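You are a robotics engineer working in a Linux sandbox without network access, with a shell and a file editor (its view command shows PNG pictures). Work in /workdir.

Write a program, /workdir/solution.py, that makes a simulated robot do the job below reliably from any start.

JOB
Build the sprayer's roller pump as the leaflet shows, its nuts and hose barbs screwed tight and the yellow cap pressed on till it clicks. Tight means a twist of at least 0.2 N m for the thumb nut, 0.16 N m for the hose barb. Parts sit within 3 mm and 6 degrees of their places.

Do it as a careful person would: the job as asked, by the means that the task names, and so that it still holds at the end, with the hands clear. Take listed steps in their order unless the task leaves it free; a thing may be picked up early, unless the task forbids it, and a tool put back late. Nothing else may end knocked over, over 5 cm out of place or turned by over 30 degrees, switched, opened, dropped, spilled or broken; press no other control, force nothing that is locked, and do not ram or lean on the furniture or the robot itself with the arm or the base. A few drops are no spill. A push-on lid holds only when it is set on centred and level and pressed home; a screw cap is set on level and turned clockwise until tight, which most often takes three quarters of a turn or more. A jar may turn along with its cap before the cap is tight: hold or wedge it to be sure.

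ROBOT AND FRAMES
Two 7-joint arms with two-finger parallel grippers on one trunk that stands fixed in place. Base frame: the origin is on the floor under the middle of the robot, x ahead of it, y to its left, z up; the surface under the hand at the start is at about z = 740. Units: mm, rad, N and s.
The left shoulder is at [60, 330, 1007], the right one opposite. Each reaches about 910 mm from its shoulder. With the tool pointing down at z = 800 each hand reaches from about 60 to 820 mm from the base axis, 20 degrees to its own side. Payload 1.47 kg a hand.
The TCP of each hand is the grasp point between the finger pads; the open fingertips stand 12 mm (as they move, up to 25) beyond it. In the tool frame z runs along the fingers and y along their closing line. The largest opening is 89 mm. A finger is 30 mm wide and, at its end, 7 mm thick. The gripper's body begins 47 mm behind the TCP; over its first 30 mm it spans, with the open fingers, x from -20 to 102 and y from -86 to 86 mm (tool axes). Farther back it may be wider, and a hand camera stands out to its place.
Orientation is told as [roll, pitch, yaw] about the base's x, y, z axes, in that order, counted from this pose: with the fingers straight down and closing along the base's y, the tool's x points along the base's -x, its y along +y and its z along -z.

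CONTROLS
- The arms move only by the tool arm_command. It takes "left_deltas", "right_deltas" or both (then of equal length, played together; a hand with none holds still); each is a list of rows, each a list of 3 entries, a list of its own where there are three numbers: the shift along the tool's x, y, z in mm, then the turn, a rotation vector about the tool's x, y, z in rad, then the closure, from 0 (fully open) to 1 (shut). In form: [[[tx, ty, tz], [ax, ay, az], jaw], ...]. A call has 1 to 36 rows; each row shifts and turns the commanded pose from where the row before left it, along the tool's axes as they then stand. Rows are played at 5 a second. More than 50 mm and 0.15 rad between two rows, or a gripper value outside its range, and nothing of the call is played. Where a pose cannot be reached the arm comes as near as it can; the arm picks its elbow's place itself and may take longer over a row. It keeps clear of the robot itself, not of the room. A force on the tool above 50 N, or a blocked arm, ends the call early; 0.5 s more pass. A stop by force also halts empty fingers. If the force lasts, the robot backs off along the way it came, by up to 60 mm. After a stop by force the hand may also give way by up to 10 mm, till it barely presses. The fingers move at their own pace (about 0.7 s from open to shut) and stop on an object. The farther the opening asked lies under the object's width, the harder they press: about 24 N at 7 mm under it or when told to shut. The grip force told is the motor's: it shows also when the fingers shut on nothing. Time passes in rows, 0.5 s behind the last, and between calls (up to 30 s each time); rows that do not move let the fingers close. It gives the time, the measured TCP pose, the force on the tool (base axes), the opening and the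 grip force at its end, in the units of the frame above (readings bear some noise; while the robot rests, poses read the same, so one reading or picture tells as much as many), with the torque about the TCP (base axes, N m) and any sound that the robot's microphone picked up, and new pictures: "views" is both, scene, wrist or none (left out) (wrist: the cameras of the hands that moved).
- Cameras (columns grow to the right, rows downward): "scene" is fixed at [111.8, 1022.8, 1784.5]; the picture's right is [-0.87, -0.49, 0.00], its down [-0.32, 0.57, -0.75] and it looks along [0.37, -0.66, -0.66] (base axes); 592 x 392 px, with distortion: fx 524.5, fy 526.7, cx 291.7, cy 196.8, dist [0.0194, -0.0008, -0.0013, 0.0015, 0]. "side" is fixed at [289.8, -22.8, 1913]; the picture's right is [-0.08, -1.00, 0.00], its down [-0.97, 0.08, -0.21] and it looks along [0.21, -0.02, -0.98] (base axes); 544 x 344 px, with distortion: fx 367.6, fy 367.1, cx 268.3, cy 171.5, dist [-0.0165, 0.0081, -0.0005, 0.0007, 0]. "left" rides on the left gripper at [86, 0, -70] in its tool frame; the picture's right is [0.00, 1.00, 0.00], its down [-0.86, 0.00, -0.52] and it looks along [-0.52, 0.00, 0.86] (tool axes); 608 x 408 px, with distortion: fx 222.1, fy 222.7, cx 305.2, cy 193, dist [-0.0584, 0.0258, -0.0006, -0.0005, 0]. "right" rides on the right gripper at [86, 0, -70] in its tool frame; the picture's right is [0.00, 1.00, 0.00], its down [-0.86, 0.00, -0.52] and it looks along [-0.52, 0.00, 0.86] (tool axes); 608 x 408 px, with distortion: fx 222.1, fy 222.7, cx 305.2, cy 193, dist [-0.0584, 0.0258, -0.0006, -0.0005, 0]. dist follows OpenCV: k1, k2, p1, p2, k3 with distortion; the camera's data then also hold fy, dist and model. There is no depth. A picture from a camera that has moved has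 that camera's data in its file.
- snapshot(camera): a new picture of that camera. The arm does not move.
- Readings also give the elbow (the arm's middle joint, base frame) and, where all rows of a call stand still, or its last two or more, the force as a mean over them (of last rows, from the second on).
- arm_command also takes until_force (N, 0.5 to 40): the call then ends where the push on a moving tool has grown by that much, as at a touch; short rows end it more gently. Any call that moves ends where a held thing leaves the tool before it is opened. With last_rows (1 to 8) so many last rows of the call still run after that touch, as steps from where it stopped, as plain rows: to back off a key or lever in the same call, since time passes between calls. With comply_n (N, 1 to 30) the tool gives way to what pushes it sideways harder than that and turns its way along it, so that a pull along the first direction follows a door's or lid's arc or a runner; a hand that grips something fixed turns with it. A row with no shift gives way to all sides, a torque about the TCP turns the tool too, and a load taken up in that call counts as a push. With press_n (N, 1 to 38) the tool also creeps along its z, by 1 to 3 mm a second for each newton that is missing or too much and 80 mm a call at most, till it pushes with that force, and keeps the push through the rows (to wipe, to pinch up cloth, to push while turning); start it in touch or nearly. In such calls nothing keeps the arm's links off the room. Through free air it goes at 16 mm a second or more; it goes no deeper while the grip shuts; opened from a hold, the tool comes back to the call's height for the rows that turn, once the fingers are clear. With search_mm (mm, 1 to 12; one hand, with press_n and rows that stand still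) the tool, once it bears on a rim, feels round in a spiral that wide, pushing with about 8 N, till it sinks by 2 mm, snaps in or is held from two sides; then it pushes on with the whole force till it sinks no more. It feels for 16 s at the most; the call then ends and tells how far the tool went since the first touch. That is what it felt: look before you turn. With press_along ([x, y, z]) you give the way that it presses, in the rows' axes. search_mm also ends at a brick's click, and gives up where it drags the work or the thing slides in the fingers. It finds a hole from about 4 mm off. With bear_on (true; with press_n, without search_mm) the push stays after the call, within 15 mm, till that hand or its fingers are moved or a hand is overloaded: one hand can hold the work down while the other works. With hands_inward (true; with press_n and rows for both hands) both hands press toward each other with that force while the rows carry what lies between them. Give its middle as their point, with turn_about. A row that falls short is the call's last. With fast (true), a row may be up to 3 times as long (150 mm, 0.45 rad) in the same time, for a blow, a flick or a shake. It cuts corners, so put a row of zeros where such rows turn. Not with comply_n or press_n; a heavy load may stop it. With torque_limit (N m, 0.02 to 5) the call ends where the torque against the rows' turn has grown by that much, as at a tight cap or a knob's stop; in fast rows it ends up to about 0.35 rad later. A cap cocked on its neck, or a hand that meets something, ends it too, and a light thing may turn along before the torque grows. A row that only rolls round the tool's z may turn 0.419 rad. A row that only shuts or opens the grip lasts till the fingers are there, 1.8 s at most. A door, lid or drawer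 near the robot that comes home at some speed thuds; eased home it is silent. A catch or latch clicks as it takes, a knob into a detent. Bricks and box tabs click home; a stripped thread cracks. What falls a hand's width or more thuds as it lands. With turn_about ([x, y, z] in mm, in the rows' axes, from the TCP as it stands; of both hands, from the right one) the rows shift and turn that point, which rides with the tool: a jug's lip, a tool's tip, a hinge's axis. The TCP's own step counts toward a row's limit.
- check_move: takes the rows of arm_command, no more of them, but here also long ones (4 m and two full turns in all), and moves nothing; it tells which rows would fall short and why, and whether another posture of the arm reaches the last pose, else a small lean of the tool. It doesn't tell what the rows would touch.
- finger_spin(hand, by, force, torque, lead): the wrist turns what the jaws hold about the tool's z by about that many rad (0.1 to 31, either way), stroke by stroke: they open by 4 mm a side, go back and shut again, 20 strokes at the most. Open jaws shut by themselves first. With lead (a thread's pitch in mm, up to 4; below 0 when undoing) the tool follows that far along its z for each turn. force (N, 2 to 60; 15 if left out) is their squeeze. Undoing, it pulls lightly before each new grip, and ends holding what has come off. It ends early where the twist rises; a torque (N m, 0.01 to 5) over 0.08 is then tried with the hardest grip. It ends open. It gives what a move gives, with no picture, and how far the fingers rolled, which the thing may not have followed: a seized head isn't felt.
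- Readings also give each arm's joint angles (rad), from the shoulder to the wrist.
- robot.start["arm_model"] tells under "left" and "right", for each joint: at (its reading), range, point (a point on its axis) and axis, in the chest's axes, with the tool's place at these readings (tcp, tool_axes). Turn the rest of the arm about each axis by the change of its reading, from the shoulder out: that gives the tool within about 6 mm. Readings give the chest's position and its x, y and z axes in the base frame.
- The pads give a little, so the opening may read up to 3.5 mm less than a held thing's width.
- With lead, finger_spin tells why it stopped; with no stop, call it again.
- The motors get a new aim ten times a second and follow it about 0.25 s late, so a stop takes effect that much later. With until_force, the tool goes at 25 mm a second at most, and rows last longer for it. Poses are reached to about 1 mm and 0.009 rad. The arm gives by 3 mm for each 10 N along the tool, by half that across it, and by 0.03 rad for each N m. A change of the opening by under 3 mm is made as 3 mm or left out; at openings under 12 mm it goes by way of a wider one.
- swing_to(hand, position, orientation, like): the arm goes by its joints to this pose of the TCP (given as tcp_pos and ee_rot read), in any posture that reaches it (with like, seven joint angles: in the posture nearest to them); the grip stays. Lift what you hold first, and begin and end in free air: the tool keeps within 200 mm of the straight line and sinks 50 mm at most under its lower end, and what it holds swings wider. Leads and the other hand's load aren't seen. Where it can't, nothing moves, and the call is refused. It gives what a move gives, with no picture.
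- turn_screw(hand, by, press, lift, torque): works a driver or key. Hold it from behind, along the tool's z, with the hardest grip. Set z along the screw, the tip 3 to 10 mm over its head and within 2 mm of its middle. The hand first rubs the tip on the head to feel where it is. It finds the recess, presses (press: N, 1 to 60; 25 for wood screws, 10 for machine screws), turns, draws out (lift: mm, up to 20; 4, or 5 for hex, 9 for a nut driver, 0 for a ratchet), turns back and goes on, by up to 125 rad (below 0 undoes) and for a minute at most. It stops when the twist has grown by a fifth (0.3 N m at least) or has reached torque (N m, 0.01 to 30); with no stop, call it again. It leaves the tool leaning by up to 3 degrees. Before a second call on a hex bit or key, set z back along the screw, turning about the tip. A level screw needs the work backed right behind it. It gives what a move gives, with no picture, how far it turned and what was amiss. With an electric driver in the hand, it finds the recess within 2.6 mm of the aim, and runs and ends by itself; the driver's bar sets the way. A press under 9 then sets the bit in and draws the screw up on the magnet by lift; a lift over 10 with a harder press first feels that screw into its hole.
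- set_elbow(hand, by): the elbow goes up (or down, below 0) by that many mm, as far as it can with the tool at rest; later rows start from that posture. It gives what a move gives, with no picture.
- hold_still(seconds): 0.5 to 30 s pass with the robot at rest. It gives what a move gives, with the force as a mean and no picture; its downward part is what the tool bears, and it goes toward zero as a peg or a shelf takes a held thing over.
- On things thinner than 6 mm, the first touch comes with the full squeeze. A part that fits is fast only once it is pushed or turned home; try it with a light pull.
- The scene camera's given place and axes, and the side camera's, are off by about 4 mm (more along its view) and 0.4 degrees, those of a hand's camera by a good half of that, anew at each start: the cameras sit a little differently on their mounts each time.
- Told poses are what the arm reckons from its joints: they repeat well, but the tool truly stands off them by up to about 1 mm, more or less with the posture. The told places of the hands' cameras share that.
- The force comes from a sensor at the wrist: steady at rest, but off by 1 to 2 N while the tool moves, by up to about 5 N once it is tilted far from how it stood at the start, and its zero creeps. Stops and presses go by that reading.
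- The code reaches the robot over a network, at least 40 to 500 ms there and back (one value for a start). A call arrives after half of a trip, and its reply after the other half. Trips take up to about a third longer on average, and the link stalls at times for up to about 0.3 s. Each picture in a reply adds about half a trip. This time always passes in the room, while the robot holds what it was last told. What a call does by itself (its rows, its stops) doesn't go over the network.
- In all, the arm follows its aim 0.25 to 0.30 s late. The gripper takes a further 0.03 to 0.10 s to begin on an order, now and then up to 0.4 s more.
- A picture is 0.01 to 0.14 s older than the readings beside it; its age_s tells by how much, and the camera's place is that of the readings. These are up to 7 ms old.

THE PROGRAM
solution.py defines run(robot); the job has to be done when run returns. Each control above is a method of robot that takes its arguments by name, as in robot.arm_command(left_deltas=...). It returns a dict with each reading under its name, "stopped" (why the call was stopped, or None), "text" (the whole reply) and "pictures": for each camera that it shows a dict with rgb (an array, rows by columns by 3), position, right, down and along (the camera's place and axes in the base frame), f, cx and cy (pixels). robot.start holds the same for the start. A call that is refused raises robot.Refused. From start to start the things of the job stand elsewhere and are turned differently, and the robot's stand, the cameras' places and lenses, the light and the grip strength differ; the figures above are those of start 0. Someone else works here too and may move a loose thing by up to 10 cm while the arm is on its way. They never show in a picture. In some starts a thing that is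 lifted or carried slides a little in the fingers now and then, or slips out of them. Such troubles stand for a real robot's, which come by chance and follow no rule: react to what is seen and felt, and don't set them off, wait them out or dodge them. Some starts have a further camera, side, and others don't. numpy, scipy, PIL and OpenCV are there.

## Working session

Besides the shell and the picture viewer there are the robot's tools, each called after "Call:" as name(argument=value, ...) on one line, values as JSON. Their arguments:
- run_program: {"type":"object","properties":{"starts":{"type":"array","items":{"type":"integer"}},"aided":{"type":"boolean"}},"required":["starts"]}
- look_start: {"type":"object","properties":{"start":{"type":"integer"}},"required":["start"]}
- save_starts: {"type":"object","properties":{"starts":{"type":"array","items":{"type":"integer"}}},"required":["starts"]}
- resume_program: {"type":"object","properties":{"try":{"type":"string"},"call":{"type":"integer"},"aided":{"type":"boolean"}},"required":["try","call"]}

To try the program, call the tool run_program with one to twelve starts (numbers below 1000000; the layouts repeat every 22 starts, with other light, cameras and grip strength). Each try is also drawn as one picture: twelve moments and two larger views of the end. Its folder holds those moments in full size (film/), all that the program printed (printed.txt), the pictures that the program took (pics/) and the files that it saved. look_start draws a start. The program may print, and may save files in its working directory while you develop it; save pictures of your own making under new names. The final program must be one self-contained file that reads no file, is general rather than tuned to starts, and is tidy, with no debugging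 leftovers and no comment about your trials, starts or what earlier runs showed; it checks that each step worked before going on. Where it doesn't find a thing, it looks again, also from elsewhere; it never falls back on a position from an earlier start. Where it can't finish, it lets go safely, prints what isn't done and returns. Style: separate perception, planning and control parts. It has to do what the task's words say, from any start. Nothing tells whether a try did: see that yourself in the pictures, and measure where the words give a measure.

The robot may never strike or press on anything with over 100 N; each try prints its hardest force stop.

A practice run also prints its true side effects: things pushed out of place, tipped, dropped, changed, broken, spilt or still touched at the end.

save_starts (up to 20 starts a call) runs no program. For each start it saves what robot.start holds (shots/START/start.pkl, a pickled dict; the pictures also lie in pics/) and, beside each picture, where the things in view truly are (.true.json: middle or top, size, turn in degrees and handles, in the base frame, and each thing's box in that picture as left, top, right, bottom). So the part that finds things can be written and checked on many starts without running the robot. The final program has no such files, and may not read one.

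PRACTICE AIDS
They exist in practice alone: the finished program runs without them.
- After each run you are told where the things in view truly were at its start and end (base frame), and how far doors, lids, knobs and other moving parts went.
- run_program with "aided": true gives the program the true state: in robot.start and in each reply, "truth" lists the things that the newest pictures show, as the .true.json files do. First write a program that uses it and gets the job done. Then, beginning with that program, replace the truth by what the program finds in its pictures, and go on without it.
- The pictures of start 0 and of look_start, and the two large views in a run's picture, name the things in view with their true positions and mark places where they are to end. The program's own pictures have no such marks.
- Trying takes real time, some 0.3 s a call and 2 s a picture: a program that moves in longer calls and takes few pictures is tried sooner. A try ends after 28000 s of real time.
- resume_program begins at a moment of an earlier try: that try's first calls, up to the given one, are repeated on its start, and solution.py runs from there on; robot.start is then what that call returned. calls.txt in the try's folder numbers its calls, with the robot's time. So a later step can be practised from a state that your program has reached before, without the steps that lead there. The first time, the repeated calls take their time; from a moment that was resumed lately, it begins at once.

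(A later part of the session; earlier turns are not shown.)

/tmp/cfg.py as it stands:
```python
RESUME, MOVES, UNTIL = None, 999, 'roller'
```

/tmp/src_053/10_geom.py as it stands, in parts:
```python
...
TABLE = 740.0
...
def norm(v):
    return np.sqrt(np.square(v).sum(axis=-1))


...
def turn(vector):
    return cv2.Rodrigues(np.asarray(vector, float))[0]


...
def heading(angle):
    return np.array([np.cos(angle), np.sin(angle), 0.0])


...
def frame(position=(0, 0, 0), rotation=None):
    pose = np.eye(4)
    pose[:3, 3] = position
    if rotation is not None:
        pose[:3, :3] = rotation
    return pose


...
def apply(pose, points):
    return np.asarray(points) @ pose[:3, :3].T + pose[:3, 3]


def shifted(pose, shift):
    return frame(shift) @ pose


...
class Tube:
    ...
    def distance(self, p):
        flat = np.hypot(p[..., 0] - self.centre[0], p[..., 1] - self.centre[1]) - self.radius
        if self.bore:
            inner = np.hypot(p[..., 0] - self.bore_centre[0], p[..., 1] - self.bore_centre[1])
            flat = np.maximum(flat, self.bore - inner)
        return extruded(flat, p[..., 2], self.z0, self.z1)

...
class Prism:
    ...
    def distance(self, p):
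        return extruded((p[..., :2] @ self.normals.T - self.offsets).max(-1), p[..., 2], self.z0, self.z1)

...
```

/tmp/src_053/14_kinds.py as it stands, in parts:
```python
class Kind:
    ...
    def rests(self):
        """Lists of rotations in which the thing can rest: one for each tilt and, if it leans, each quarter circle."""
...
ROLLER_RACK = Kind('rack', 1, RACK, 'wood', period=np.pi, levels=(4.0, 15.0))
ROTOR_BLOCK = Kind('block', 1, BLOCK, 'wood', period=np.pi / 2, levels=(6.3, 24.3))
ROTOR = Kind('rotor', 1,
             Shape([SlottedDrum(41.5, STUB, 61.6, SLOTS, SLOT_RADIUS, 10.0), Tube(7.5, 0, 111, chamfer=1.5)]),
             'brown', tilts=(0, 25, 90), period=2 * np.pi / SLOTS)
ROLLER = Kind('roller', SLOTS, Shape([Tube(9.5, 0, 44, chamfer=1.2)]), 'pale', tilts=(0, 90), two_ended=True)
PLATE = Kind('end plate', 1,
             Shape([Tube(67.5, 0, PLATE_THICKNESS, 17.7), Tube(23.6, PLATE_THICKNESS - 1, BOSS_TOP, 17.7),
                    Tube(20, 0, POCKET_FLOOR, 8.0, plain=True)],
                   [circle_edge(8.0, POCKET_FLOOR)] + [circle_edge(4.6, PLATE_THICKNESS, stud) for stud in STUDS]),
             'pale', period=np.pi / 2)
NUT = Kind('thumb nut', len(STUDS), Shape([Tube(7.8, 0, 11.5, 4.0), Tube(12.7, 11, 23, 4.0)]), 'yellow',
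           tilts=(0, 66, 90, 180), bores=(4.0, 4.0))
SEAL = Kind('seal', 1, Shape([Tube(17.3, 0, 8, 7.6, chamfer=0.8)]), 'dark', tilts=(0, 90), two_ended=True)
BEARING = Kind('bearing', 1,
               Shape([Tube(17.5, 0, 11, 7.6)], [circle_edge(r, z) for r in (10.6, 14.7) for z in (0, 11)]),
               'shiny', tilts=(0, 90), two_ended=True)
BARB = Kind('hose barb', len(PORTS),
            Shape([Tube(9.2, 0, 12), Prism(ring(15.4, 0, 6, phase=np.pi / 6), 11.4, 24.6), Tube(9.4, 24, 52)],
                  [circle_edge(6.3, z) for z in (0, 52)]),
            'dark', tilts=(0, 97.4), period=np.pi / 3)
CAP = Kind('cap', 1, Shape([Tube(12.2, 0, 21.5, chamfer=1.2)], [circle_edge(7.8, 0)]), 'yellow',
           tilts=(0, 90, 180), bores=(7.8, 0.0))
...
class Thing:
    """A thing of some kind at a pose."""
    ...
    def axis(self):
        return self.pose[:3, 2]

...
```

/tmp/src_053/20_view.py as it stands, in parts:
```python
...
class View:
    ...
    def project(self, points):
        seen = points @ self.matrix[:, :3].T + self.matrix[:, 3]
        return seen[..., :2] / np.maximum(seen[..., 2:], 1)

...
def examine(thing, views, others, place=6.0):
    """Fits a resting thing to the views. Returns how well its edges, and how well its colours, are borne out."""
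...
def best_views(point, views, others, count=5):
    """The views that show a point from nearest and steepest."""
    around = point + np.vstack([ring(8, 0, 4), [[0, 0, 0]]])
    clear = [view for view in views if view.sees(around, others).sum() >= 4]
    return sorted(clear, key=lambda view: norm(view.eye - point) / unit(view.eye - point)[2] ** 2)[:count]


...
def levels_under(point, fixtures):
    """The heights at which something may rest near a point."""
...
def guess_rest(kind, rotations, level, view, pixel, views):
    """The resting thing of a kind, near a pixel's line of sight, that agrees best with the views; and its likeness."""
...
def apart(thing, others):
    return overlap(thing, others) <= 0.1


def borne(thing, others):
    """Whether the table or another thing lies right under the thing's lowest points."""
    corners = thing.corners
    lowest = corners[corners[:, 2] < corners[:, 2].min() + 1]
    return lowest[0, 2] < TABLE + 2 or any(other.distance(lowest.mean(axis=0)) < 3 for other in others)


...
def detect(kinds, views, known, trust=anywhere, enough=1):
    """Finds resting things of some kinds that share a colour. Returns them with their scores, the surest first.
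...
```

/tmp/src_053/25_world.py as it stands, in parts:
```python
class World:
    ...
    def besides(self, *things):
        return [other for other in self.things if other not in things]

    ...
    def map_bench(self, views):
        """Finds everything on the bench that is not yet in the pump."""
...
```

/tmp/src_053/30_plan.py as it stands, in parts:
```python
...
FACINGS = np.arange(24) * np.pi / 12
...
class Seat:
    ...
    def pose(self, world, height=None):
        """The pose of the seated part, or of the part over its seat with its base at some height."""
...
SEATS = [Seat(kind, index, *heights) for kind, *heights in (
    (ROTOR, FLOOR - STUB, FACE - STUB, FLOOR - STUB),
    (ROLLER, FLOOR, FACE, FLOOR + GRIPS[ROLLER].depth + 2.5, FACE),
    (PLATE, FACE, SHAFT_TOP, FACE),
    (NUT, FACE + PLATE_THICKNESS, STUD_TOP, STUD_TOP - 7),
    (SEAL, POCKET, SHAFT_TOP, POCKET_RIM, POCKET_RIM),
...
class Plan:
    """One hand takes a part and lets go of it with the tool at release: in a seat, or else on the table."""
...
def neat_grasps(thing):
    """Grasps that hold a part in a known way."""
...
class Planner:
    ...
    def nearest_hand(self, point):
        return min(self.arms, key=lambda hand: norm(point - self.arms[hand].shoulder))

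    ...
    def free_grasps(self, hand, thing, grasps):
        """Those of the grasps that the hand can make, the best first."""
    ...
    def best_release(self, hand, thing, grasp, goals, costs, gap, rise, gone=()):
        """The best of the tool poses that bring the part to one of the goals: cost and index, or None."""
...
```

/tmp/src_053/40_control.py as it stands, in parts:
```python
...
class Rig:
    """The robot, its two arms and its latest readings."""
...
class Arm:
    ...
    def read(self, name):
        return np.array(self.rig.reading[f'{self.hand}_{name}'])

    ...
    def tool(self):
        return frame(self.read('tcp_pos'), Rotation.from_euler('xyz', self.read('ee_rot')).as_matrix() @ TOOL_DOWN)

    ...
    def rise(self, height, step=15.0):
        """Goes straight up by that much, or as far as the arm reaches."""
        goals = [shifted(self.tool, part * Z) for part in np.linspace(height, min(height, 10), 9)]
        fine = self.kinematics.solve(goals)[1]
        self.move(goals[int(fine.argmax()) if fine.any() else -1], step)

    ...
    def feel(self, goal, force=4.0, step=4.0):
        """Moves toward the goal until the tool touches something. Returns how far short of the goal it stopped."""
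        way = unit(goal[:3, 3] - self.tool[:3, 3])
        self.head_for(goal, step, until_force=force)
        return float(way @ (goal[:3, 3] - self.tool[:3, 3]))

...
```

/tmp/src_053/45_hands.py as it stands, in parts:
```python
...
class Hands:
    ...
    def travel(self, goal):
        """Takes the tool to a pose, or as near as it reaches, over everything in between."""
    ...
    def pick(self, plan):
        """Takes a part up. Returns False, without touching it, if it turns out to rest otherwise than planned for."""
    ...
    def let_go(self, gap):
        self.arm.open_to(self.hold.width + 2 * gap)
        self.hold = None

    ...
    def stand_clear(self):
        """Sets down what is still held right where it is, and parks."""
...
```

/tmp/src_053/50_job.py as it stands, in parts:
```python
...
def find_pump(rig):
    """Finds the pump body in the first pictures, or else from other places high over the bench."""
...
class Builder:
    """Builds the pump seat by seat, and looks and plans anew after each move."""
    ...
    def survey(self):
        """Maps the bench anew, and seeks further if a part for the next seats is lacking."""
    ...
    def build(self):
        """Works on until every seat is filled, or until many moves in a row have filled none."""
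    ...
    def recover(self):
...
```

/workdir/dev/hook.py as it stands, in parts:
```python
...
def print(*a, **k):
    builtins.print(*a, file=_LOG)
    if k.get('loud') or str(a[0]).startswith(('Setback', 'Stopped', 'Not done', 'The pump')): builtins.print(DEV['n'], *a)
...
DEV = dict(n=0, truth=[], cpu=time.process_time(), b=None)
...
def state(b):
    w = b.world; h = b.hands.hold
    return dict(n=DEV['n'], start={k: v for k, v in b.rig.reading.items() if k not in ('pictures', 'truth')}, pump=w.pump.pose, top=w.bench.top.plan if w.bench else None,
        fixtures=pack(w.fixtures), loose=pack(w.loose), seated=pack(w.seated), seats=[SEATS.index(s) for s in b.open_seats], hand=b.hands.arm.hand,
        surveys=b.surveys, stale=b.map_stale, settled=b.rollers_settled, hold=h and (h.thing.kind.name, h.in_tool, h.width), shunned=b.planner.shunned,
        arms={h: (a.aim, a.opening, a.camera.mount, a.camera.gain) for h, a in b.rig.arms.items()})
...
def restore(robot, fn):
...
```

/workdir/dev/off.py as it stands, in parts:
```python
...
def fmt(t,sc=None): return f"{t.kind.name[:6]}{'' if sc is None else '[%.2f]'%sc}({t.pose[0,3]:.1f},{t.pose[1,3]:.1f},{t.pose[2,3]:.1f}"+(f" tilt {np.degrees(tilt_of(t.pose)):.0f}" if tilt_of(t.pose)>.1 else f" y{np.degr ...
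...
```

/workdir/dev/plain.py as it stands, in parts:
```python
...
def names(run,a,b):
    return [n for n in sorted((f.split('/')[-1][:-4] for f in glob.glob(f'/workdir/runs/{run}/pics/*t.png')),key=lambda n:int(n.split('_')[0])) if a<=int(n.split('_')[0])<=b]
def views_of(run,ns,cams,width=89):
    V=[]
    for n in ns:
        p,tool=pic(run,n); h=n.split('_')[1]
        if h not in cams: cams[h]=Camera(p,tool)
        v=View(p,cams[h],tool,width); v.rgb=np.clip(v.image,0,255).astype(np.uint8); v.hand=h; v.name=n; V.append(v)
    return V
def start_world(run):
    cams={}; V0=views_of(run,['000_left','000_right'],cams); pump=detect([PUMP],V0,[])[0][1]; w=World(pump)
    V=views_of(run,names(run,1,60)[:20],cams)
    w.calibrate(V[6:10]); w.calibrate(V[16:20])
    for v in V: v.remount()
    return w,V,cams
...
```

```bash
cd /workdir && for f in build.sh mk.sh hook.py drops.py off.py t_map.py; do echo "=== $f"; head -c 2600 dev/$f; done; ls dev/worlds | head; ls -t dev | head -12; ls -t /tmp/*.py | head -20
```

```text
=== build.sh
#!/bin/bash
# usage: build.sh [extra dev files...]
cd /workdir; cat src/*.py "$@" > solution.py; python -m py_compile solution.py && rm -rf __pycache__; wc -l solution.py
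=== mk.sh
#!/bin/bash
# usage: mk.sh RESUME MOVES UNTIL [runfile]
cd /workdir; r=None; [ "$1" != "-" ] && r="'/workdir/runs/$1.pkl'"
echo "RESUME, MOVES, UNTIL = $r, $2, '$3'" > /tmp/cfg.py
dev/build.sh dev/hook.py /tmp/cfg.py ${4:-dev/run1.py}
=== hook.py

import pickle, time, traceback, os, builtins
_LOG = open('log.txt', 'w', buffering=1)
def print(*a, **k):
    builtins.print(*a, file=_LOG)
    if k.get('loud') or str(a[0]).startswith(('Setback', 'Stopped', 'Not done', 'The pump')): builtins.print(DEV['n'], *a)
np.set_printoptions(precision=2, suppress=True, linewidth=200)
PARTS = LARGE_PARTS + SMALL_PARTS
KINDS = {k.name: k for k in PARTS + (PUMP, ROLLER_RACK, ROTOR_BLOCK, TENT)}
NAMES = {'slotted rotor': ROTOR, 'pump roller': ROLLER, 'end plate': PLATE, 'shaft seal': SEAL, 'pump bearing': BEARING, 'thumb nut': NUT, 'hose barb': BARB, 'shaft cap': CAP}
DEV = dict(n=0, truth=[], cpu=time.process_time(), b=None)
def fmt(t):
    return (f"{t.kind.name[:9]}({t.pose[0,3]:.1f},{t.pose[1,3]:.1f},{t.pose[2,3]:.1f}" + (f" tilt {np.degrees(tilt_of(t.pose)):.0f}" if tilt_of(t.pose) > .1
            else f" y{np.degrees(wrap(azimuth(t.pose[:3,0]),t.kind.period)):.1f}" if t.kind.period else '') + ")")
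def true_of(thing):
    c = [t for t in DEV['truth'] if NAMES.get(t['name']) is thing.kind]
    return min(c, key=lambda t: norm(thing.middle - t['centre']), default=None)
def note(tag, thing, *more):
    t = true_of(thing)
    print('   #', tag, fmt(thing), *[f'{m:.2f}' if isinstance(m, float) else m for m in more],
          *(['err', thing.middle - t['centre'], 'tilt', t['tilt'], 'yaw', t['yaw']] if t else []))
def pack(ts): return [(t.kind.name, t.pose, t.kind.shape.solids[0].plan if t.kind.name == 'clutter' else None) for t in ts]
def state(b):
    w = b.world; h = b.hands.hold
    return dict(n=DEV['n'], start={k: v for k, v in b.rig.reading.items() if k not in ('pictures', 'truth')}, pump=w.pump.pose, top=w.bench.top.plan if w.bench else None,
        fixtures=pack(w.fixtures), loose=pack(w.loose), seated=pack(w.seated), seats=[SEATS.index(s) for s in b.open_seats], hand=b.hands.arm.hand,
        surveys=b.surveys, stale=b.map_stale, settled=b.rollers_settled, hold=h and (h.thing.kind.name, h.in_tool, h.width), shunned=b.planner.shunned,
        arms={h: (a.aim, a.opening, a.camera.mount, a.camera.gain) for h, a in b.rig.arms.items()})
_call = Rig.call
def call(self, control, **a):
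    DEV['n'] += 1; cpu = time.process_time() - DEV['cpu']
    try: r = _call(self, control, **a)
    except Setback as e: print(DEV['n'], 'REFUSED', e, a); raise
    if 'truth' in r and r.get('pictures'):
        for t in r['truth']:
            old = DEV.setdefault('all', [])
            if DEV['n'] > 60 and not any(o['name'] == t['name'] and norm(np.subtract(o['centre'], t['centre'])) < 5 for o in old) and not (DEV['b'] and DEV['b=== drops.py
exec(open('/workdir/dev/see.py').read())
RUNS={'026_start29':(134,177),'026_start31':(162,205),'026_start32':(136,179),'026_start34':(152,195)}
def views(run,a,b): return [shot(run,n) for n in shots(run) if a<n<=b]
YEL={'026_start29':[(498,-151,'n180'),(410,-124,'n180'),(564,-446,'n66'),(357,197,'n180'),(760,428,'c90')],
'026_start31':[(336,408,'c180'),(375,-107,'n180'),(395,-73,'n90'),(402,9,'n180'),(728,-204,'n180')],
'026_start32':[(446,25,'c0'),(583,-485,'n180'),(529,-496,'n0'),(523,-426,'n0'),(557,-573,'n180')],
'026_start34':[(278,77,'n66'),(622,-214,'n180'),(743,-312,'n180'),(574,277,'n0'),(582,471,'c0')]}
def table(views,c,others,kinds=(NUT,CAP)):
    out=[]
    for kind in kinds:
        for rot in kind.rests():
            t,s=guess_rest(kind,rot,TABLE,views[0],views[0].project(c),views[:4])
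            e,l=examine(t,views,others)
            out.append((e+l/2,f"{kind.name[0].replace('t','n')}{np.degrees(tilt_of(t.pose)):.0f}"+(f"@{np.degrees(azimuth(t.axis)):.0f}" if abs(t.axis[2])<.9 else '')+f" g{s:.2f} e{e:.2f} l{l:.2f}"))
    return ' | '.join(s for _,s in sorted(out)[::-1][:3])
=== off.py
import sys,pickle,glob,time
sys.path.insert(0,'/workdir/dev')
for f in sorted(glob.glob('/workdir/src/*.py')): exec(compile(open(f).read(),f,'exec'))
from truth import truth
from PIL import Image
np.set_printoptions(precision=2,suppress=True,linewidth=160)
def tool_of(r,h): return frame(r[h+'_tcp_pos'],Rotation.from_euler('xyz',r[h+'_ee_rot']).as_matrix()@TOOL_DOWN)
def load(run):
    cams={}; V=[]
    for p in pickle.load(open(f'/workdir/runs/{run}/shots.pkl','rb')):
        if p['cam'] not in cams: cams[p['cam']]=Camera(p,tool_of(p['read'],p['cam']))
        v=View(p,cams[p['cam']],tool_of(p['read'],p['cam']),p['read'][p['cam']+'_width']); v.rgb=np.clip(v.image,0,255).astype(np.uint8); v.tag=p.get('tag'); v.hand=p['cam']; V.append(v)
    return V,cams
def draw(v,things,sc=2,label=True):
    im=cv2.resize(v.rgb,None,fx=sc,fy=sc,interpolation=cv2.INTER_CUBIC)
    for t in things:
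        P,_=outline(t,v,things)
        if len(P):
            uv=v.project(P)
            for u in uv: cv2.circle(im,tuple(int(a) for a in (u+.5)*sc-.5),1 if sc>2 else 0,(0,255,255) if t.kind.colour!='pale' else (255,0,255),-1)
            if label: cv2.putText(im,t.kind.name[:6],tuple(int(a) for a in uv.min(0)*sc),0,0.35,(255,255,255))
    return im
def sheet(ims,cols,out='/tmp/a.png'):
    ims=list(ims)
    while len(ims)%cols: ims.append(ims[0]*0)
    Image.fromarray(np.vstack([np.hstack(ims[i:i+cols]) for i in range(0,len(ims),cols)])).save(out)
PAL={'table':(0,90,0),'pale':(255,255,255),'yellow':(255,255,0),'dark':(60,60,200),'wood':(255,150,80),'brown':(120,60,0),'red':(255,0,0)}
def classes(v):
    im=np.zeros_like(v.rgb); im[v.clear]=(255,0,255)
    for k,c in PAL.items(): im[v.mask(k)]=c
    return im
STARTS=(0,3,5,6,8,10,14,15,19,21)
NAMES={'slotted rotor':ROTOR,'pump roller':ROLLER,'end plate':PLATE,'shaft seal':SEAL,'pump bearing':BEARING,'thumb nut':NUT,'hose barb':BARB,'shaft cap':CAP}
def true_things(s):
    out=[]
    for t in truth(s):
        k=NAMES[t['name']]; c=np.array(t['centre']); 
        th=Thing(k,frame(c-Z*k.height/2,turn(Z*np.radians(t['yaw'])+(Z*np.pi/4 if k is PLATE else 0)*0))); th.tilt=t['tilt']; th.c=c; out.append(th)
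    return out
def fmt(t,sc=None): return f"{t.kind.name[:6]}{'' if sc is None else '[%.2f]'%sc}({t.pose[0,3]:.1f},{t.pose[1,3]:.1f},{t.pose[2,3]:.1f}"+(f" tilt {np.degrees(tilt_of(t.pose)):.0f}" if tilt_of(t.pose)>.1 else f" y{np.degrees(wrap(azimuth(t.pose[:3,0]),t.kind.period)):.1f}" if t.kind.period else '')+")"
def crop(v,things,c,h=60,k=4):
    im=Image.fromarray(draw(v,things,k,False)); u=v.project(np.asarray(c,float))*k
  === t_map.py
exec(open('/workdir/dev/off.py').read())
def check(run):
    s=int(run.split('start')[1]); fs=sorted(glob.glob(f'/workdir/runs/{run}/state*.pkl'),key=lambda f:int(f.split('state')[-1][:-4]))
    if not fs: print(run,'no state'); return
    w=world_of(pickle.load(open(fs[0],'rb'))); out=[]
    lack={k.name:w.lacking(k) for k in PARTS if w.lacking(k)}
    worst=0
    for t in true_things(s%22):
        c=[x for x in w.loose if x.kind is t.kind]
        m=min(c,key=lambda x:norm(x.middle-t.c),default=None)
        e=norm(m.middle-t.c) if m else 999
        if e>3 or abs(np.degrees(tilt_of(m.pose))-t.tilt)>8 and not t.kind.two_ended: out.append(f'{t.kind.name} true {t.c} tilt {t.tilt} got {fmt(m) if m else None}')
        else: worst=max(worst,e)
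    print(run,'lack',lack,'worst ok %.1f'%worst,[f.kind.name for f in w.fixtures],out)
for r in sys.argv[1:]: check(r)
0.pkl
1.pkl
10.pkl
11.pkl
12.pkl
13.pkl
14.pkl
15.pkl
16.pkl
17.pkl
x15.py
x14.py
moved.py
x13.py
x12.py
against.py
x11.py
x10.py
cover.py
plain.py
off.py
hook.py
/tmp/final_C.py
/tmp/cfg.py
/tmp/conf.py
/tmp/v.py
/tmp/p352.py
/tmp/r352.py
/tmp/final_B.py
/tmp/one.py
/tmp/edge4.py
/tmp/edge3.py
/tmp/edge2.py
/tmp/edge.py
/tmp/t6.py
/tmp/t5.py
/tmp/t2.py
/tmp/t4.py
/tmp/t3.py
/tmp/t1.py
/tmp/e.py
/tmp/a.py
```

```bash
cd /workdir && tail -c +2500 dev/off.py; echo ======; cat dev/see.py; echo =====; cat dev/plain.py; echo =====; cat /tmp/p352.py; echo ====; cat /tmp/r352.py; echo ====; tail -c +2500 dev/hook.py; echo ====; cat dev/run1.py; echo ====; cat dev/x15.py
```

```text
gs,c,h=60,k=4):
    im=Image.fromarray(draw(v,things,k,False)); u=v.project(np.asarray(c,float))*k
    return np.array(im.crop((int(u[0])-h*k,int(u[1])-h*k,int(u[0])+h*k,int(u[1])+h*k)))
def shot(run,n,state=None):
    import os
    p=pickle.load(open(f'/workdir/runs/{run}/shot{n}.pkl','rb'))
    if 'png' in p: p['rgb']=cv2.imdecode(p['png'],1)
    ns=sorted(int(f.split('state')[-1][:-4]) for f in glob.glob(f'/workdir/runs/{run}/state*.pkl'))
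    st=p.get('st') or pickle.load(open(f'/workdir/runs/{run}/state{state or max([k for k in ns if k<n] or ns[:1])}.pkl','rb'))
    h=p['cam']; c=Camera(p,np.eye(4)); _,_,c.mount,c.gain=st['arms'][h]
    v=View(p,c,tool_of(p['read'],h),p['read'][h+'_width']); v.rgb=np.clip(v.image,0,255).astype(np.uint8); v.p=p; v.st=st; v.hand=h
    return v
PARTS=LARGE_PARTS+SMALL_PARTS
KINDS={k.name:k for k in PARTS+(PUMP,ROLLER_RACK,ROTOR_BLOCK,TENT)}
def world_of(s):
    w=World(Thing(PUMP,s['pump']))
    un=lambda ts:[Thing(KINDS[n] if pl is None else Kind('clutter',1,Shape([Prism(pl,0,200)]),'pale'),p) for n,p,pl in ts]
    w.bench=Bench.__new__(Bench); w.bench.top=s['top'] is not None and Prism(s['top'],-1e4,1e4); w.bench.patches=[]
    w.fixtures,w.loose,w.seated=un(s['fixtures']),un(s['loose']),un(s['seated']); return w
======
exec(open('/workdir/dev/off.py').read())
def shots(run): return sorted(int(f.split('shot')[-1][:-4]) for f in glob.glob(f'/workdir/runs/{run}/shot*.pkl'))
def around(run,c,upto=1e9,since=0,count=6,h=45,k=4):
    V=[shot(run,n) for n in shots(run) if since<=n<=upto]; c=np.array(c,float)
    V=sorted([v for v in V if v.sees(c[None])[0]],key=lambda v:norm(v.eye-c))[:count]
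    ims=[]
    for v in V:
        im=crop(v,world_of(v.st).things,c,h,k).copy(); cv2.putText(im,str(v.p['tag']),(5,15),0,0.5,(255,255,255)); ims.append(im)
    return ims
=====
exec(open('/workdir/dev/off.py').read())
import json
MOUNT=frame(CAMERA_IN_TOOL,Rotation.from_matrix(np.column_stack([[0,1,0],[-.857,0,-.515],[-.515,0,.857]])).as_matrix())
def pic(run,name):
    p=json.load(open(f'/workdir/runs/{run}/pics/{name}.json')); p['rgb']=cv2.imread(f'/workdir/runs/{run}/pics/{name}.png')[...,::-1].copy()
    R=Rotation.from_matrix(np.column_stack([p['right'],p['down'],p['along']])).as_matrix()
    return p,frame(p['position'],R)@inverse(MOUNT)
def names(run,a,b):
    return [n for n in sorted((f.split('/')[-1][:-4] for f in glob.glob(f'/workdir/runs/{run}/pics/*t.png')),key=lambda n:int(n.split('_')[0])) if a<=int(n.split('_')[0])<=b]
def views_of(run,ns,cams,width=89):
    V=[]
    for n in ns:
        p,tool=pic(run,n); h=n.split('_')[1]
        if h not in cams: cams[h]=Camera(p,tool)
        v=View(p,cams[h],tool,width); v.rgb=np.clip(v.image,0,255).astype(np.uint8); v.hand=h; v.name=n; V.append(v)
    return V
def start_world(run):
    cams={}; V0=views_of(run,['000_left','000_right'],cams); pump=detect([PUMP],V0,[])[0][1]; w=World(pump)
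    V=views_of(run,names(run,1,60)[:20],cams)
    w.calibrate(V[6:10]); w.calibrate(V[16:20])
    for v in V: v.remount()
    return w,V,cams
def arms_of():
    s=pickle.load(open('/workdir/shots/3/start.pkl','rb')); chest=frame(s['chest position'],np.transpose(s['chest axes']))
    return {h:Kinematics(s['arm_model'][h],chest) for h in SIDES}
=====
exec(open('/workdir/dev/plain.py').read())
w=world_of(pickle.load(open('/tmp/w352.pkl','rb'))); P=Planner(w,arms_of()); ro=[t for t in w.loose if t.kind is ROTOR]
t0=time.time(); p=P.plan(ro,SEATS[:1],'left'); print(time.time()-t0)
print(p.hand,p.grasp.tool,p.grasp.opening,p.grasp.way_up,p.release,p.goal,sep='\n')
s=pickle.load(open('/workdir/dev/worlds/0.pkl','rb')); print(type(s), s.keys() if isinstance(s,dict) else len(s))
====
exec(open('/workdir/dev/plain.py').read())
run='050_start352'
w,V,cams=start_world(run)
V2=views_of(run,names(run,63,109),cams); print(len(V2))
w.map_bench(V2)
print([fmt(t) for t in w.things])
for f in w.fixtures:
    if f.kind.name=='clutter': print(f.corners[:,:2].min(0),f.corners[:,:2].max(0))
ro=[t for t in w.loose if t.kind is ROTOR][0]; print(ro.middle,ro.axis)
pickle.dump(dict(pump=w.pump.pose,top=w.bench.top.plan,seated=[],fixtures=[(t.kind.name,t.pose,t.kind.shape.solids[0].plan if t.kind.name=='clutter' else None) for t in w.fixtures],loose=[(t.kind.name,t.pose,None) for t in w.loose]),open('/tmp/w352.pkl','wb'))
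sheet([crop(v,w.things,ro.middle,70,3) for v in best_views(ro.middle,V2,[],3)],3)
====
name'] and norm(np.subtract(o['centre'], t['centre'])) < 5 for o in old) and not (DEV['b'] and DEV['b'].hands.hold and NAMES[t['name']] is DEV['b'].hands.hold.thing.kind and norm(DEV['b'].hands.arm.tool[:3, 3] - t['centre']) < 70):
                if not (DEV['b'] and any(norm(k.middle - t['centre']) < 8 for k in DEV['b'].world.things)): print('   # TRUE NEW', DEV['n'], t['name'], t['centre'], t['tilt'])
            old.append(t) if not any(o['name'] == t['name'] and norm(np.subtract(o['centre'], t['centre'])) < 5 for o in old) else None
        DEV['truth'] = r['truth']
    h = a.get('hand') or a.get('camera') or ('left' if 'left_deltas' in a else 'right'); arm = self.arms[h]
    if control == 'snapshot':
        p = dict(r['pictures'][h]); p.update(tag=DEV['n'], cam=h, truth=r.get('truth'), read={k: v for k, v in self.reading.items() if k not in ('pictures', 'text', 'truth', 'arm_model')})
        p['st'] = DEV['b'] and state(DEV['b']); p['png'] = cv2.imencode('.png', p.pop('rgb'))[1]
        pickle.dump(p, open(f"shot{DEV['n']}.pkl", 'wb'))
    else:
        opts = {k: v for k, v in a.items() if k not in ('hand', 'position', 'orientation', 'like', 'press_along') and 'deltas' not in k}
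        extra = {k: (v.replace('the force on the tool changed by as much as was asked', 'touch').split('; the commanded')[0] if isinstance(v, str) else v) for k, v in r.items() if not k.startswith(('left_', 'right_', 'chest', 'left joints', 'right joints', 'stopped in')) and k not in ('text', 't', 'pictures', 'truth') and v}
        print(DEV['n'], h[0], control[:5], len(a.get(h + '_deltas', [])) or '', opts or '', f"t{r['t']:.0f}", arm.read('tcp_pos'), 'F', arm.read('contact_force'), 'w', arm.width, 'g', arm.read('grasp_force'), 'tw %.2f' % arm.twist, extra or '', f'cpu{cpu:.1f}' if cpu > 1 else '')
    DEV['cpu'] = time.process_time()
    return r
Rig.call = call
def wrap_(cls, name, after):
    f = getattr(cls, name)
    def g(self, *a, **k):
        r = f(self, *a, **k); after(self, r, *a, **k); return r
    setattr(cls, name, g)
_advance = Builder.advance
def advance(b):
    DEV['b'] = b; pickle.dump(state(b), open(f"state{DEV['n']}.pkl", 'wb')); print('== state', DEV['n'], 'next', b.open_seats[0].kind.name, len(b.open_seats))
    if b.open_seats[0].kind.name == UNTIL or DEV.setdefault('moves', 0) >= MOVES: raise KeyboardInterrupt
    DEV['moves'] += 1
    _advance(b)
Builder.advance = advance
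wrap_(World, 'map_bench', lambda w, r, v: print('   # map', [fmt(t) for t in w.things], 'lack', {k.name: w.lacking(k) for k in PARTS if w.lacking(k)}))
_fp = find_perched
def find_perched(*a):
    r = _fp(*a); note('perched', r[0], float(r[1])); return r
wrap_(World, 'locate_pump', lambda w, r, *a: note('pump', w.pump, r, *[fmt(t) for t in w.seated if t.kind in (ROTOR, PLATE)]))
wrap_(Planner, 'plan', lambda P, r, *a: r and print('   # plan', r.hand, fmt(r.thing), 'lean %.0f face %.0f open %.0f/%.0f cost %.1f' % (np.degrees(np.arcsin(r.grasp.tool[2, 0])), np.degrees(azimuth(r.grasp.tool[:3, 0])), r.grasp.opening, r.grasp.width, r.cost), '->', r.seat.index if r.seat else r.release[:3, 3]))
def confirm(w, thing, views, _f=World.confirm):
    t = Thing(thing.kind, thing.pose); sc = fit([t], resting_spread(t, 3.0), views, w.besides(thing)); note(f"A {DEV['n']}", t, float(sc), 'moved', t.middle - thing.middle)
    return _f(w, thing, views)
World.confirm = confirm
wrap_(World, 'end_face_share', lambda w, r, thing, views: note('top', thing, float(r)))
def check_hold(H, view, _f=Hands.check_hold):
    th = Thing(H.hold.thing.kind, view.tool @ H.hold.in_tool); R = view.tool[:3, :3]; t = true_of(th); out = []
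    for pr in ((1, .2, .005), (3, 5, .1)):
        s, e = H.hold.seen(view, H.world.things, *pr); out += ['|', (s.middle - th.middle) @ R, np.degrees(turn_of(s.pose[:3, :3] @ th.pose[:3, :3].T) @ R).round(1), '%.2f' % e]
    print('   # held', DEV['n'], th.kind.name[:5], *out, *(['true', (t['centre'] - th.middle) @ R, 'tilt', t['tilt']] if t else []))
    return _f(H, view)
Hands.check_hold = check_hold
def _touch(arm, r, distance, force):
    b = DEV['b']
    if not b.hands.hold and force == PUSH: print('   # touch', b.open_seats[0].kind.name, '%.1f' % (arm.tip_height - b.world.pump.pose[2, 3] - b.open_seats[0].top))
wrap_(Arm, 'press', _touch)
def restore(robot, fn):
    s = pickle.load(open(fn, 'rb')); DEV['n'] = s['n']
    for k, v in s['start'].items(): robot.start.setdefault(k, v)
    robot.start['pictures'] = {h: dict(position=Z, right=X, down=Y, along=Z) for h in ('left', 'right')}
    b = Builder(Rig(robot), Thing(PUMP, s['pump'])); w = b.world
    un = lambda ts: [Thing(KINDS[n] if pl is None else Kind('clutter', 1, Shape([Prism(pl, 0, 200)]), 'pale'), p) for n, p, pl in ts]
    w.bench = Bench.__new__(Bench); w.bench.top = Prism(s['top'], -1e4, 1e4)
    w.fixtures, w.loose, w.seated = un(s['fixtures']), un(s['loose']), un(s['seated'])
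    b.open_seats = [SEATS[i] for i in s['seats']]; b.hands.arm = b.rig.arms[s['hand']]; b.surveys = s.get('surveys', 1); b.map_stale = s.get('stale', True); b.planner.shunned = s.get('shunned', []); b.rollers_settled = s.get('settled', False)
    for h, a in b.rig.arms.items(): a.aim, a.opening, a.camera.mount, a.camera.gain = s['arms'][h]
    return b
def _rollers(w, r, v):
    ro = [t for t in DEV['truth'] if t['name'] == 'slotted rotor']; f = lambda d: (int(round(np.degrees(azimuth(d)) / 45)) % 8, round(float(norm(d[:2])), 1))
    print('   # radii', [a for _, a in sorted(f(t.middle - w.rotor.middle) for t in w.seated if t.kind is ROLLER)], fmt(w.rotor),
          *([ro[0]['yaw'], [a for _, a in sorted(f(np.array(t['centre']) - ro[0]['centre']) for t in DEV['truth'] if t['name'] == 'pump roller')]] if ro else []))
wrap_(World, 'locate_rollers', _rollers)
====
_run = run
def run(robot):
    try:
        if not RESUME: return _run(robot)
        b = restore(robot, RESUME); b.build(); b.hands.stand_clear(); print('The pump: seats left', len(b.open_seats))
    except KeyboardInterrupt: pass
    except Exception: print(traceback.format_exc(), loud=True)
====
def run(robot):
    try:
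        rig = Rig(robot); b = Builder(rig, find_pump(rig)); DEV['b'] = b; b.survey(); w = b.world; P = b.planner; rng = np.random.default_rng()
        t = next(t for t in w.loose if t.kind is ROTOR); done = False
        for _ in range(400):
            hand = rng.choice(['left', 'right']); sh = rig.arms[hand].kinematics.shoulder; way = rng.uniform(-0.5, 0.5)
            v = Thing(ROTOR, np.eye(4)); v.rest_at(frame((0, 0, 0), turn(Z * (way + rng.uniform(-1.7, 1.7))) @ turn(Y * np.radians(25))))
            v.pose = shifted(v.pose, (sh + rng.uniform(780, 830) * heading(way) - v.middle) * [1, 1, 0])
            if min(o.distance(apply(v.pose, ROTOR.skin)).min() for o in w.besides(t)) < 15 or not w.bench.holds(v.middle, 60): continue
            if next(P.free_grasps(hand, v, neat_grasps(v)), None): continue
            g = next(P.free_grasps(hand, v, awkward_grasps(v)), None)
            if not g: continue
            G = [replace(g, tool=t.pose @ frame(rotation=turn(Z * s)) @ inverse(v.pose) @ g.tool) for s in FACINGS]
            f = next(P.free_grasps(hand, t, G), None)
            if not f: continue
            if b.hands.pick(Plan(hand, t, f, g.tool, 0)): b.hands.set_down(g.tool)
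            print('Setback: no, put', fmt(v), v.axis); break
        b.map_stale = True; b.build()
    except KeyboardInterrupt: pass
    except Exception: print(traceback.format_exc(), loud=True)
```

```bash
cd /workdir && cat > /tmp/r378.py <<'E'
exec(open('/workdir/dev/plain.py').read())
run='056_start378'
w,V,cams=start_world(run)
print(fmt(w.pump))
# seated
seats=SEATS[:13]
for s in seats:
    if s.kind is ROLLER: w.seated.append(Thing(s.kind,s.pose(w)))
    elif s.kind is NUT: pass
    else: w.seated.append(Thing(s.kind,s.pose(w)))
for s in SEATS[10:14]:
    p=s.pose(w)
    if norm(p[:2,3]-[691,-41])>10: w.seated.append(Thing(NUT,p))
ns=names(run,1290,1400); print(ns)
V2=views_of(run,names(run,1322,1364),cams); print(len(V2))
w.map_bench(V2)
print([fmt(t) for t in w.fixtures+w.loose]); print('doubt',[fmt(t) for t in w.doubtful])
for s,t in detect([NUT],V2,w.things,w.trust,1): print(s,fmt(t))
c=np.array([738,40,756.]); W=best_views(c,V2,w.things); print([v.name for v in W])
for rot in NUT.rests():
    for level in levels_under(c,w.things):
        t,s=guess_rest(NUT,rot,level,W[0],W[0].project(c),W[:4]); b=borne(t,w.things),apart(t,w.things); e=examine(t,W,w.things)
        print(level,fmt(t),'%.2f'%s,b,np.array(e))
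E
python /tmp/r378.py
```

```text
pump b(650.4,-0.2,740.0 y-0.1)
['1291_right', '1293_right', '1295_right', '1297_right', '1301_left', '1303_left', '1306_left', '1308_left', '1310_left', '1312_left', '1314_left', '1316_left', '1318_left', '1320_left', '1322_left', '1324_left', '1326_left', '1328_left', '1330_left', '1332_left', '1334_left', '1336_left', '1338_left', '1340_left', '1344_right', '1346_right', '1348_right', '1350_right', '1352_right', '1354_right', '1356_right', '1358_right', '1360_right', '1362_right']
20
['leafle(823.0,-39.9,740.0 tilt 90)', 'rack(609.9,-260.1,739.6 y-0.0)', 'block(600.7,215.2,739.5 y-0.1)', 'clutte(0.0,0.0,740.0)', 'clutte(0.0,0.0,740.0)', 'cap(521.2,-59.4,739.5)', 'bearin(771.2,296.7,739.8)', 'seal(863.1,350.3,740.1)', 'hose b(519.3,-425.5,755.9 tilt 97)', 'hose b(872.6,-389.5,756.1 tilt 97)']
doubt ['cap(739.1,40.2,761.4 tilt 180)', 'hose b(621.9,78.5,748.0 y1.5)']
1.1066280169569596 thumb (724.0,40.8,747.1 tilt 66)
['1338_left', '1358_right', '1360_right', '1340_left', '1330_left']
740.0 thumb (734.4,39.0,740.0) 0.71 (np.True_, np.True_) [-0.03  0.63]
748.0 thumb (740.1,39.6,748.0) 0.65 (False, np.True_) [0.31 0.63]
740.0 thumb (724.3,40.6,747.2 tilt 66) 0.74 (np.True_, np.True_) [0.37 0.73]
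748.0 thumb (724.0,36.5,754.9 tilt 65) 0.70 (False, np.True_) [0.32 0.7 ]
740.0 thumb (752.9,37.0,747.1 tilt 66) 0.70 (np.True_, np.True_) [-0.02  0.71]
748.0 thumb (753.1,36.6,755.0 tilt 66) 0.72 (False, np.True_) [-0.09  0.7 ]
740.0 thumb (746.2,50.8,747.1 tilt 66) 0.71 (np.True_, np.True_) [0.07 0.65]
748.0 thumb (750.1,39.6,755.0 tilt 66) 0.73 (False, np.True_) [-0.09  0.68]
740.0 thumb (724.8,44.6,747.2 tilt 66) 0.71 (np.True_, np.True_) [0.38 0.66]
748.0 thumb (736.0,52.4,755.1 tilt 67) 0.70 (False, np.True_) [0.16 0.65]
740.0 thumb (721.8,40.1,752.7 tilt 90) 0.75 (np.True_, np.True_) [0.3  0.71]
748.0 thumb (722.5,36.1,760.6 tilt 90) 0.72 (False, np.True_) [0.18 0.71]
740.0 thumb (750.3,37.6,752.7 tilt 90) 0.68 (np.True_, np.True_) [0.16 0.65]
748.0 thumb (750.2,38.4,760.6 tilt 90) 0.70 (False, np.True_) [0.11 0.66]
740.0 thumb (750.9,39.3,752.7 tilt 90) 0.71 (np.True_, np.True_) [0.19 0.66]
748.0 thumb (753.0,39.8,760.8 tilt 90) 0.70 (False, np.True_) [0.06 0.64]
740.0 thumb (723.9,42.6,752.8 tilt 90) 0.68 (np.True_, np.True_) [0.31 0.68]
748.0 thumb (723.9,44.0,760.6 tilt 91) 0.68 (False, np.True_) [0.03 0.67]
740.0 thumb (738.7,39.8,763.2 tilt 180) 0.66 (np.True_, np.True_) [-0.03  0.68]
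748.0 thumb (737.8,39.8,770.8 tilt 180) 0.73 (False, np.True_) [-0.03  0.74]
```

```bash
cd /workdir && sed -n 255,356p solution.py; sed -n 1,27p solution.py; grep -n "BODY = \|RACK = \|BLOCK = " -A6 solution.py | head -60
```

```text
        turns = [turn(Z * 2 * np.pi * k / self.slots) for k in range(self.slots)]
        return [(points @ r.T, tangents @ r.T) for r in turns]


class Shape:
    """A rigid thing in its own frame: solids, holes drilled into them from above, and circles that show as edges."""

    def __init__(self, solids, marks=(), holes=()):
        self.solids, self.holes = solids, holes
        self.marks = list(marks) + [circle_edge(hole.radius, hole.z1, hole.centre) for hole in holes]
        self.corners = np.vstack([solid.corners() for solid in solids])
        self.middle = (self.corners.min(0) + self.corners.max(0)) / 2
        self.reach = float(norm(self.corners - self.middle).max())

    def distance(self, points):
        distance = np.min([solid.distance(points) for solid in self.solids], axis=0)
        for hole in self.holes:
            inner = np.minimum(hole.radius - norm(points[..., :2] - hole.centre), points[..., 2] - hole.z0)
            distance = np.maximum(distance, inner)
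        return distance

    def edges(self, eye):
        parts = [edge for solid in self.solids for edge in solid.edges(eye)] + self.marks
        return tuple(np.vstack(part) for part in zip(*parts))

    def hides(self, points, eye):
        """Which points (in the shape's frame) lie behind or in this shape, seen from the eye."""
        ways = unit(eye - points)
        ahead = np.maximum(np.sum((self.middle - points) * ways, axis=1), 0)
        near = norm(points + ways * ahead[:, None] - self.middle) < self.reach
        if near.any():
            near[near] = np.any([solid.blocks(points[near], ways[near]) for solid in self.solids], axis=0)
        return near


# The pump body stands on the table; x points away from the side that bears the lettering.
BASE_TOP, FLOOR, FACE, STUD_TOP, PORT_TOP = 8.0, 30.6, 75.5, 98.4, 56.1
BORE_RADIUS, BORE_CENTRE = 44.6, (-2.0, 0.0)
STUDS = ring(58.0, 0, 4, phase=np.pi / 4)
PORTS = np.array([[0, 100.0, 0], [0, -100.0, 0]])
SLOTS, SLOT_RADIUS = 8, 32.8
STUB, PLATE_THICKNESS, POCKET_FLOOR, BOSS_TOP = 18.0, 8.0, 7.6, 24.0
THREAD_LENGTH = 11.0

BODY = Shape(
    [box(-78.3, 78.3, -133.3, 133.3, 0, BASE_TOP),
     Tube(67.6, BASE_TOP, FACE, BORE_RADIUS, bore_centre=BORE_CENTRE),
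     Tube(60, BASE_TOP, FLOOR, 7.7, plain=True)]
    + [Tube(3.8, FACE, STUD_TOP, centre=stud[:2]) for stud in STUDS]
    + [Tube(18.5, BASE_TOP, PORT_TOP, 10.3, centre=port[:2]) for port in PORTS]
    + [Tube(14, BASE_TOP, 42, centre=port[:2] * share, plain=True) for port in PORTS for share in (0.75, 1)]
    + [Tube(7, BASE_TOP, 13, centre=(x, y), plain=True) for x in (-66, 66) for y in (-121, 121)],
    [circle_edge(7.7, FLOOR), circle_edge(48.8, FACE), circle_edge(51.2, FACE)])
RACK = Shape([box(-47.5, 47.5, -89.5, 89.5, 0, 15)],
             holes=[Tube(10.1, 4, 15, centre=(25 * i, 22 * j)) for i in (-1, 1) for j in (-3, -1, 1, 3)])
BLOCK = Shape([box(-42.5, 42.5, -42.5, 42.5, 0, 24.3)], holes=[Tube(8.3, 2, 24.3)])

# The leaflet leans on a stand. A wedge round both is drawn out along its foot edge; LEAFLET_STANDING sets it up.
LEAFLET_WIDTH = 431.0
LEAFLET = Shape([Prism([(-2, 0), (197, 0), (172, 270), (116, 270)], -LEAFLET_WIDTH / 2, LEAFLET_WIDTH / 2)])
LEAFLET_STANDING = frame(rotation=turn(X * np.pi / 2))


def fingertip(width):
    """How far the fingertips stand beyond the TCP: they swing on parallel links."""
    return np.sqrt(54.7 ** 2 - (width / 2 - 9.4) ** 2) - 29.6


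# The gripper's solids are drawn out along the tool's x; GRIPPER_IN_TOOL takes them to the tool frame.
GRIPPER_IN_TOOL = frame(rotation=np.column_stack([Y, Z, X]))
CAMERA_IN_TOOL, CAMERA_SIGHT = np.array([86.0, 0.0, -70.0]), unit([-0.52, 0.0, 0.86])


@functools.lru_cache(maxsize=None)
def gripper(width):
    """The gripper at an opening in whole mm. The first four solids are the fingers."""
    half, tip = width / 2, fingertip(width)
    pads = [box(*sorted(side * (half + y) for y in (0, thick)), tip - back, tip - front, -15.3, 15.3)
            for thick, front, back in ((7, 0, 12), (13.5, 12, 50)) for side in (-1, 1)]
    link = np.array([(half + 14, tip - 42), (half + 3, tip - 50), (45, -92), (66 + half / 2, tip - 80)])
    links = [Prism(link, -12, 12), Prism(link[::-1] * [-1, 1], -12, 12)]
    body = [box(-55, 55, -85, -47, -24, 30), box(-52, 52, -150, -85, -37, 38), box(-19, 19, -123, -84, -59, -37)]
    camera = [box(-15, 15, -102, -63, 78, 113), box(-8, 8, -130, -85, 38, 78)]
    return Shape(pads + links + body + camera)


@functools.lru_cache(maxsize=None)
def gripper_skin(width):
    """Points on the fingers, and on the rest of the gripper, in the tool frame."""
    skins = []
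    for index, solid in enumerate(gripper(width).solids):
        c = solid.corners()
        spacing = 5 if index < 4 else 9
        counts = [int(np.ceil(norm(c[k] - c[0]) / spacing)) + 1 for k in (1, 3, 4)]
        grid = np.stack(np.meshgrid(*[np.linspace(0, 1, n) for n in counts]), -1).reshape(-1, 3)
        u, v, w = grid[((grid == 0) | (grid == 1)).any(axis=1)].T[..., None]
        flat = (1 - v) * ((1 - u) * c[0] + u * c[1]) + v * ((1 - u) * c[3] + u * c[2])
        skins.append(apply(GRIPPER_IN_TOOL, flat + w * (c[4] - c[0])))
    return np.vstack(skins[:4]), np.vstack(skins[4:])


class Kinematics:
"""Builds the roller pump of the leaflet with a two-armed robot.

The file has four parts: geometry (poses and the shapes of the parts), perception, planning and control.
The job itself, step by step as in the leaflet, stands at the end.
Lengths are in mm, angles in rad, forces in N; poses are 4x4 matrices in the base frame.
"""
import functools
import itertools
from dataclasses import dataclass, replace

import cv2
import numpy as np
from scipy import ndimage
from scipy.linalg import block_diag
from scipy.spatial.transform import Rotation


# ======================================================================================================================
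# Geometry
# ======================================================================================================================

X, Y, Z = np.eye(3)
TABLE = 740.0
SKIN = 0.25
TOOL_DOWN = np.diag([-1.0, 1.0, -1.0])


299:BODY = Shape(
300-    [box(-78.3, 78.3, -133.3, 133.3, 0, BASE_TOP),
301-     Tube(67.6, BASE_TOP, FACE, BORE_RADIUS, bore_centre=BORE_CENTRE),
302-     Tube(60, BASE_TOP, FLOOR, 7.7, plain=True)]
303-    + [Tube(3.8, FACE, STUD_TOP, centre=stud[:2]) for stud in STUDS]
304-    + [Tube(18.5, BASE_TOP, PORT_TOP, 10.3, centre=port[:2]) for port in PORTS]
305-    + [Tube(14, BASE_TOP, 42, centre=port[:2] * share, plain=True) for port in PORTS for share in (0.75, 1)]
--
308:RACK = Shape([box(-47.5, 47.5, -89.5, 89.5, 0, 15)],
309-             holes=[Tube(10.1, 4, 15, centre=(25 * i, 22 * j)) for i in (-1, 1) for j in (-3, -1, 1, 3)])
310:BLOCK = Shape([box(-42.5, 42.5, -42.5, 42.5, 0, 24.3)], holes=[Tube(8.3, 2, 24.3)])
311-
312-# The leaflet leans on a stand. A wedge round both is drawn out along its foot edge; LEAFLET_STANDING sets it up.
313-LEAFLET_WIDTH = 431.0
314-LEAFLET = Shape([Prism([(-2, 0), (197, 0), (172, 270), (116, 270)], -LEAFLET_WIDTH / 2, LEAFLET_WIDTH / 2)])
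315-LEAFLET_STANDING = frame(rotation=turn(X * np.pi / 2))
316-
--
478:ROLLER_RACK = Kind('rack', 1, RACK, 'wood', period=np.pi, levels=(4.0, 15.0))
479:ROTOR_BLOCK = Kind('block', 1, BLOCK, 'wood', period=np.pi / 2, levels=(6.3, 24.3))
480-ROTOR = Kind('rotor', 1,
481-             Shape([SlottedDrum(41.5, STUB, 61.6, SLOTS, SLOT_RADIUS, 10.0), Tube(7.5, 0, 111, chamfer=1.5)]),
482-             'brown', tilts=(0, 25, 90), period=2 * np.pi / SLOTS)
483-ROLLER = Kind('roller', SLOTS, Shape([Tube(9.5, 0, 44, chamfer=1.2)]), 'pale', tilts=(0, 90), two_ended=True)
484-PLATE = Kind('end plate', 1,
485-             Shape([Tube(67.5, 0, PLATE_THICKNESS, 17.7), Tube(23.6, PLATE_THICKNESS - 1, BOSS_TOP, 17.7),
```

```bash
cd /workdir && cat > dev/x16.py <<'E'
def lean_on_edge(b, t, rng, placed):
    w, P, H = b.world, b.planner, b.hands
    kind = t.kind
    supports = [(w.pump, 78.3, 133.3, 8.0)] * 5 + [(f, 47.5, 89.5, 15.0) for f in w.fixtures if f.kind is ROLLER_RACK] * 2 + [(f, 42.5, 42.5, 24.3) for f in w.fixtures if f.kind is ROTOR_BLOCK]
    for _ in range(120):
        hand = P.nearest_hand(t.middle) if rng.random() < 0.7 else rng.choice(['left', 'right'])
        s, a, c, h = supports[rng.integers(len(supports))]
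        if rng.random() < c / (a + c): side = rng.choice([-1, 1]); p, n = [side * a, rng.uniform(-c + 15, c - 15), 0], side * X
        else: side = rng.choice([-1, 1]); p, n = [rng.uniform(-a + 15, a - 15), side * c, 0], side * Y
        p, n = apply(s.pose, np.array(p)), s.pose[:3, :3] @ n
        tilt, out, drop, way = 0, rng.uniform(1.5, 5), 1, n
        if kind in (ROLLER, BARB):
            tilt = 0.55
            if rng.random() < 0.5: out = -rng.uniform(5, 15)
            else: out, way, drop = rng.uniform(15, 28), -n, 1 - h
            way = turn(Z * rng.uniform(-0.6, 0.6)) @ way
        elif kind in (NUT, CAP) and rng.random() < 0.6:
            tilt, out, drop, way = rng.uniform(0.4, 0.6), rng.uniform(-3, 10), rng.uniform(5, 30), heading(rng.uniform(0, 7))
        elif kind is PLATE: out = rng.uniform(15, 50)
        elif kind is ROTOR: tilt, out, way, drop = 0.3, rng.uniform(10, 40), turn(Z * rng.uniform(-1.5, 1.5)) @ -n, 1
        pose = frame(p + out * n, turn(np.cross(Z, way) * tilt) @ turn(Z * rng.uniform(0, 7)))
        pose[2, 3] += TABLE + h + drop - apply(pose, kind.shape.corners)[:, 2].min()
        v = Thing(kind, pose); skin = apply(pose, kind.skin)
        if min(o.distance(skin).min() for o in w.besides(t)) < 0.3: continue
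        if min([o.distance(skin).min() for o in w.loose if o is not t] + [99]) < (22 if kind.shape.reach < 50 else 8): continue
        grasps = [g for g in neat_grasps(t) if g.tool[:3, 2] @ t.axis < -0.995]
        for g in itertools.islice(P.free_grasps(hand, t, grasps), 1):
            goals = [pose @ frame(rotation=turn(Z * k)) for k in FACINGS]
            best = P.best_release(hand, t, g, goals, 0, 6, 60)
            if not best or best[2][2, 0] < -0.58: continue
            if not H.pick(Plan(hand, t, g, best[2], 0)): return
            H.travel(shifted(best[2], 50 * Z)); H.arm.feel(best[2], 3, 5); H.let_go(7); H.arm.rise(50)
            t.pose = shifted(goals[best[1]], 8 * tilt * way); w.loose.append(t); print('put', s.kind.name, fmt(t), loud=False); return
    print('no place for', kind.name)

def run(robot):
    try:
        if RESUME:
            b = restore(robot, RESUME); b.build(); b.hands.stand_clear(); print('The pump: seats left', len(b.open_seats)); return
        rig = Rig(robot); b = Builder(rig, find_pump(rig)); DEV['b'] = b; b.survey(); w = b.world; rng = np.random.default_rng()
        kinds = [ROLLER, ROLLER, NUT, NUT, CAP, SEAL, BEARING, BARB, BARB]
        kinds = [kinds[k] for k in rng.permutation(len(kinds))][:7]
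        kinds = [[ROTOR], [PLATE], [], [PLATE, ROTOR]][rng.integers(4)] + kinds
        placed = []
        for kind in kinds:
            c = [t for t in w.loose if t.kind is kind and t not in placed and t.axis[2] > 0.99]
            if not c: continue
            t = c[rng.integers(len(c))]; placed.append(t)
            try: lean_on_edge(b, t, rng, placed)
            except Setback as e:
                print('Setback: (sabotage)', e); b.recover()
        print('== survey from', DEV['n']); b.survey(); b.map_stale = True
        pickle.dump(state(b), open(f"state{DEV['n']}.pkl", 'wb')); print('The pump: state', DEV['n'])
    except KeyboardInterrupt: pass
    except Exception: print(traceback.format_exc(), loud=True)
E
dev/mk.sh - 1000 none dev/x16.py
```

```text
2511 solution.py
```

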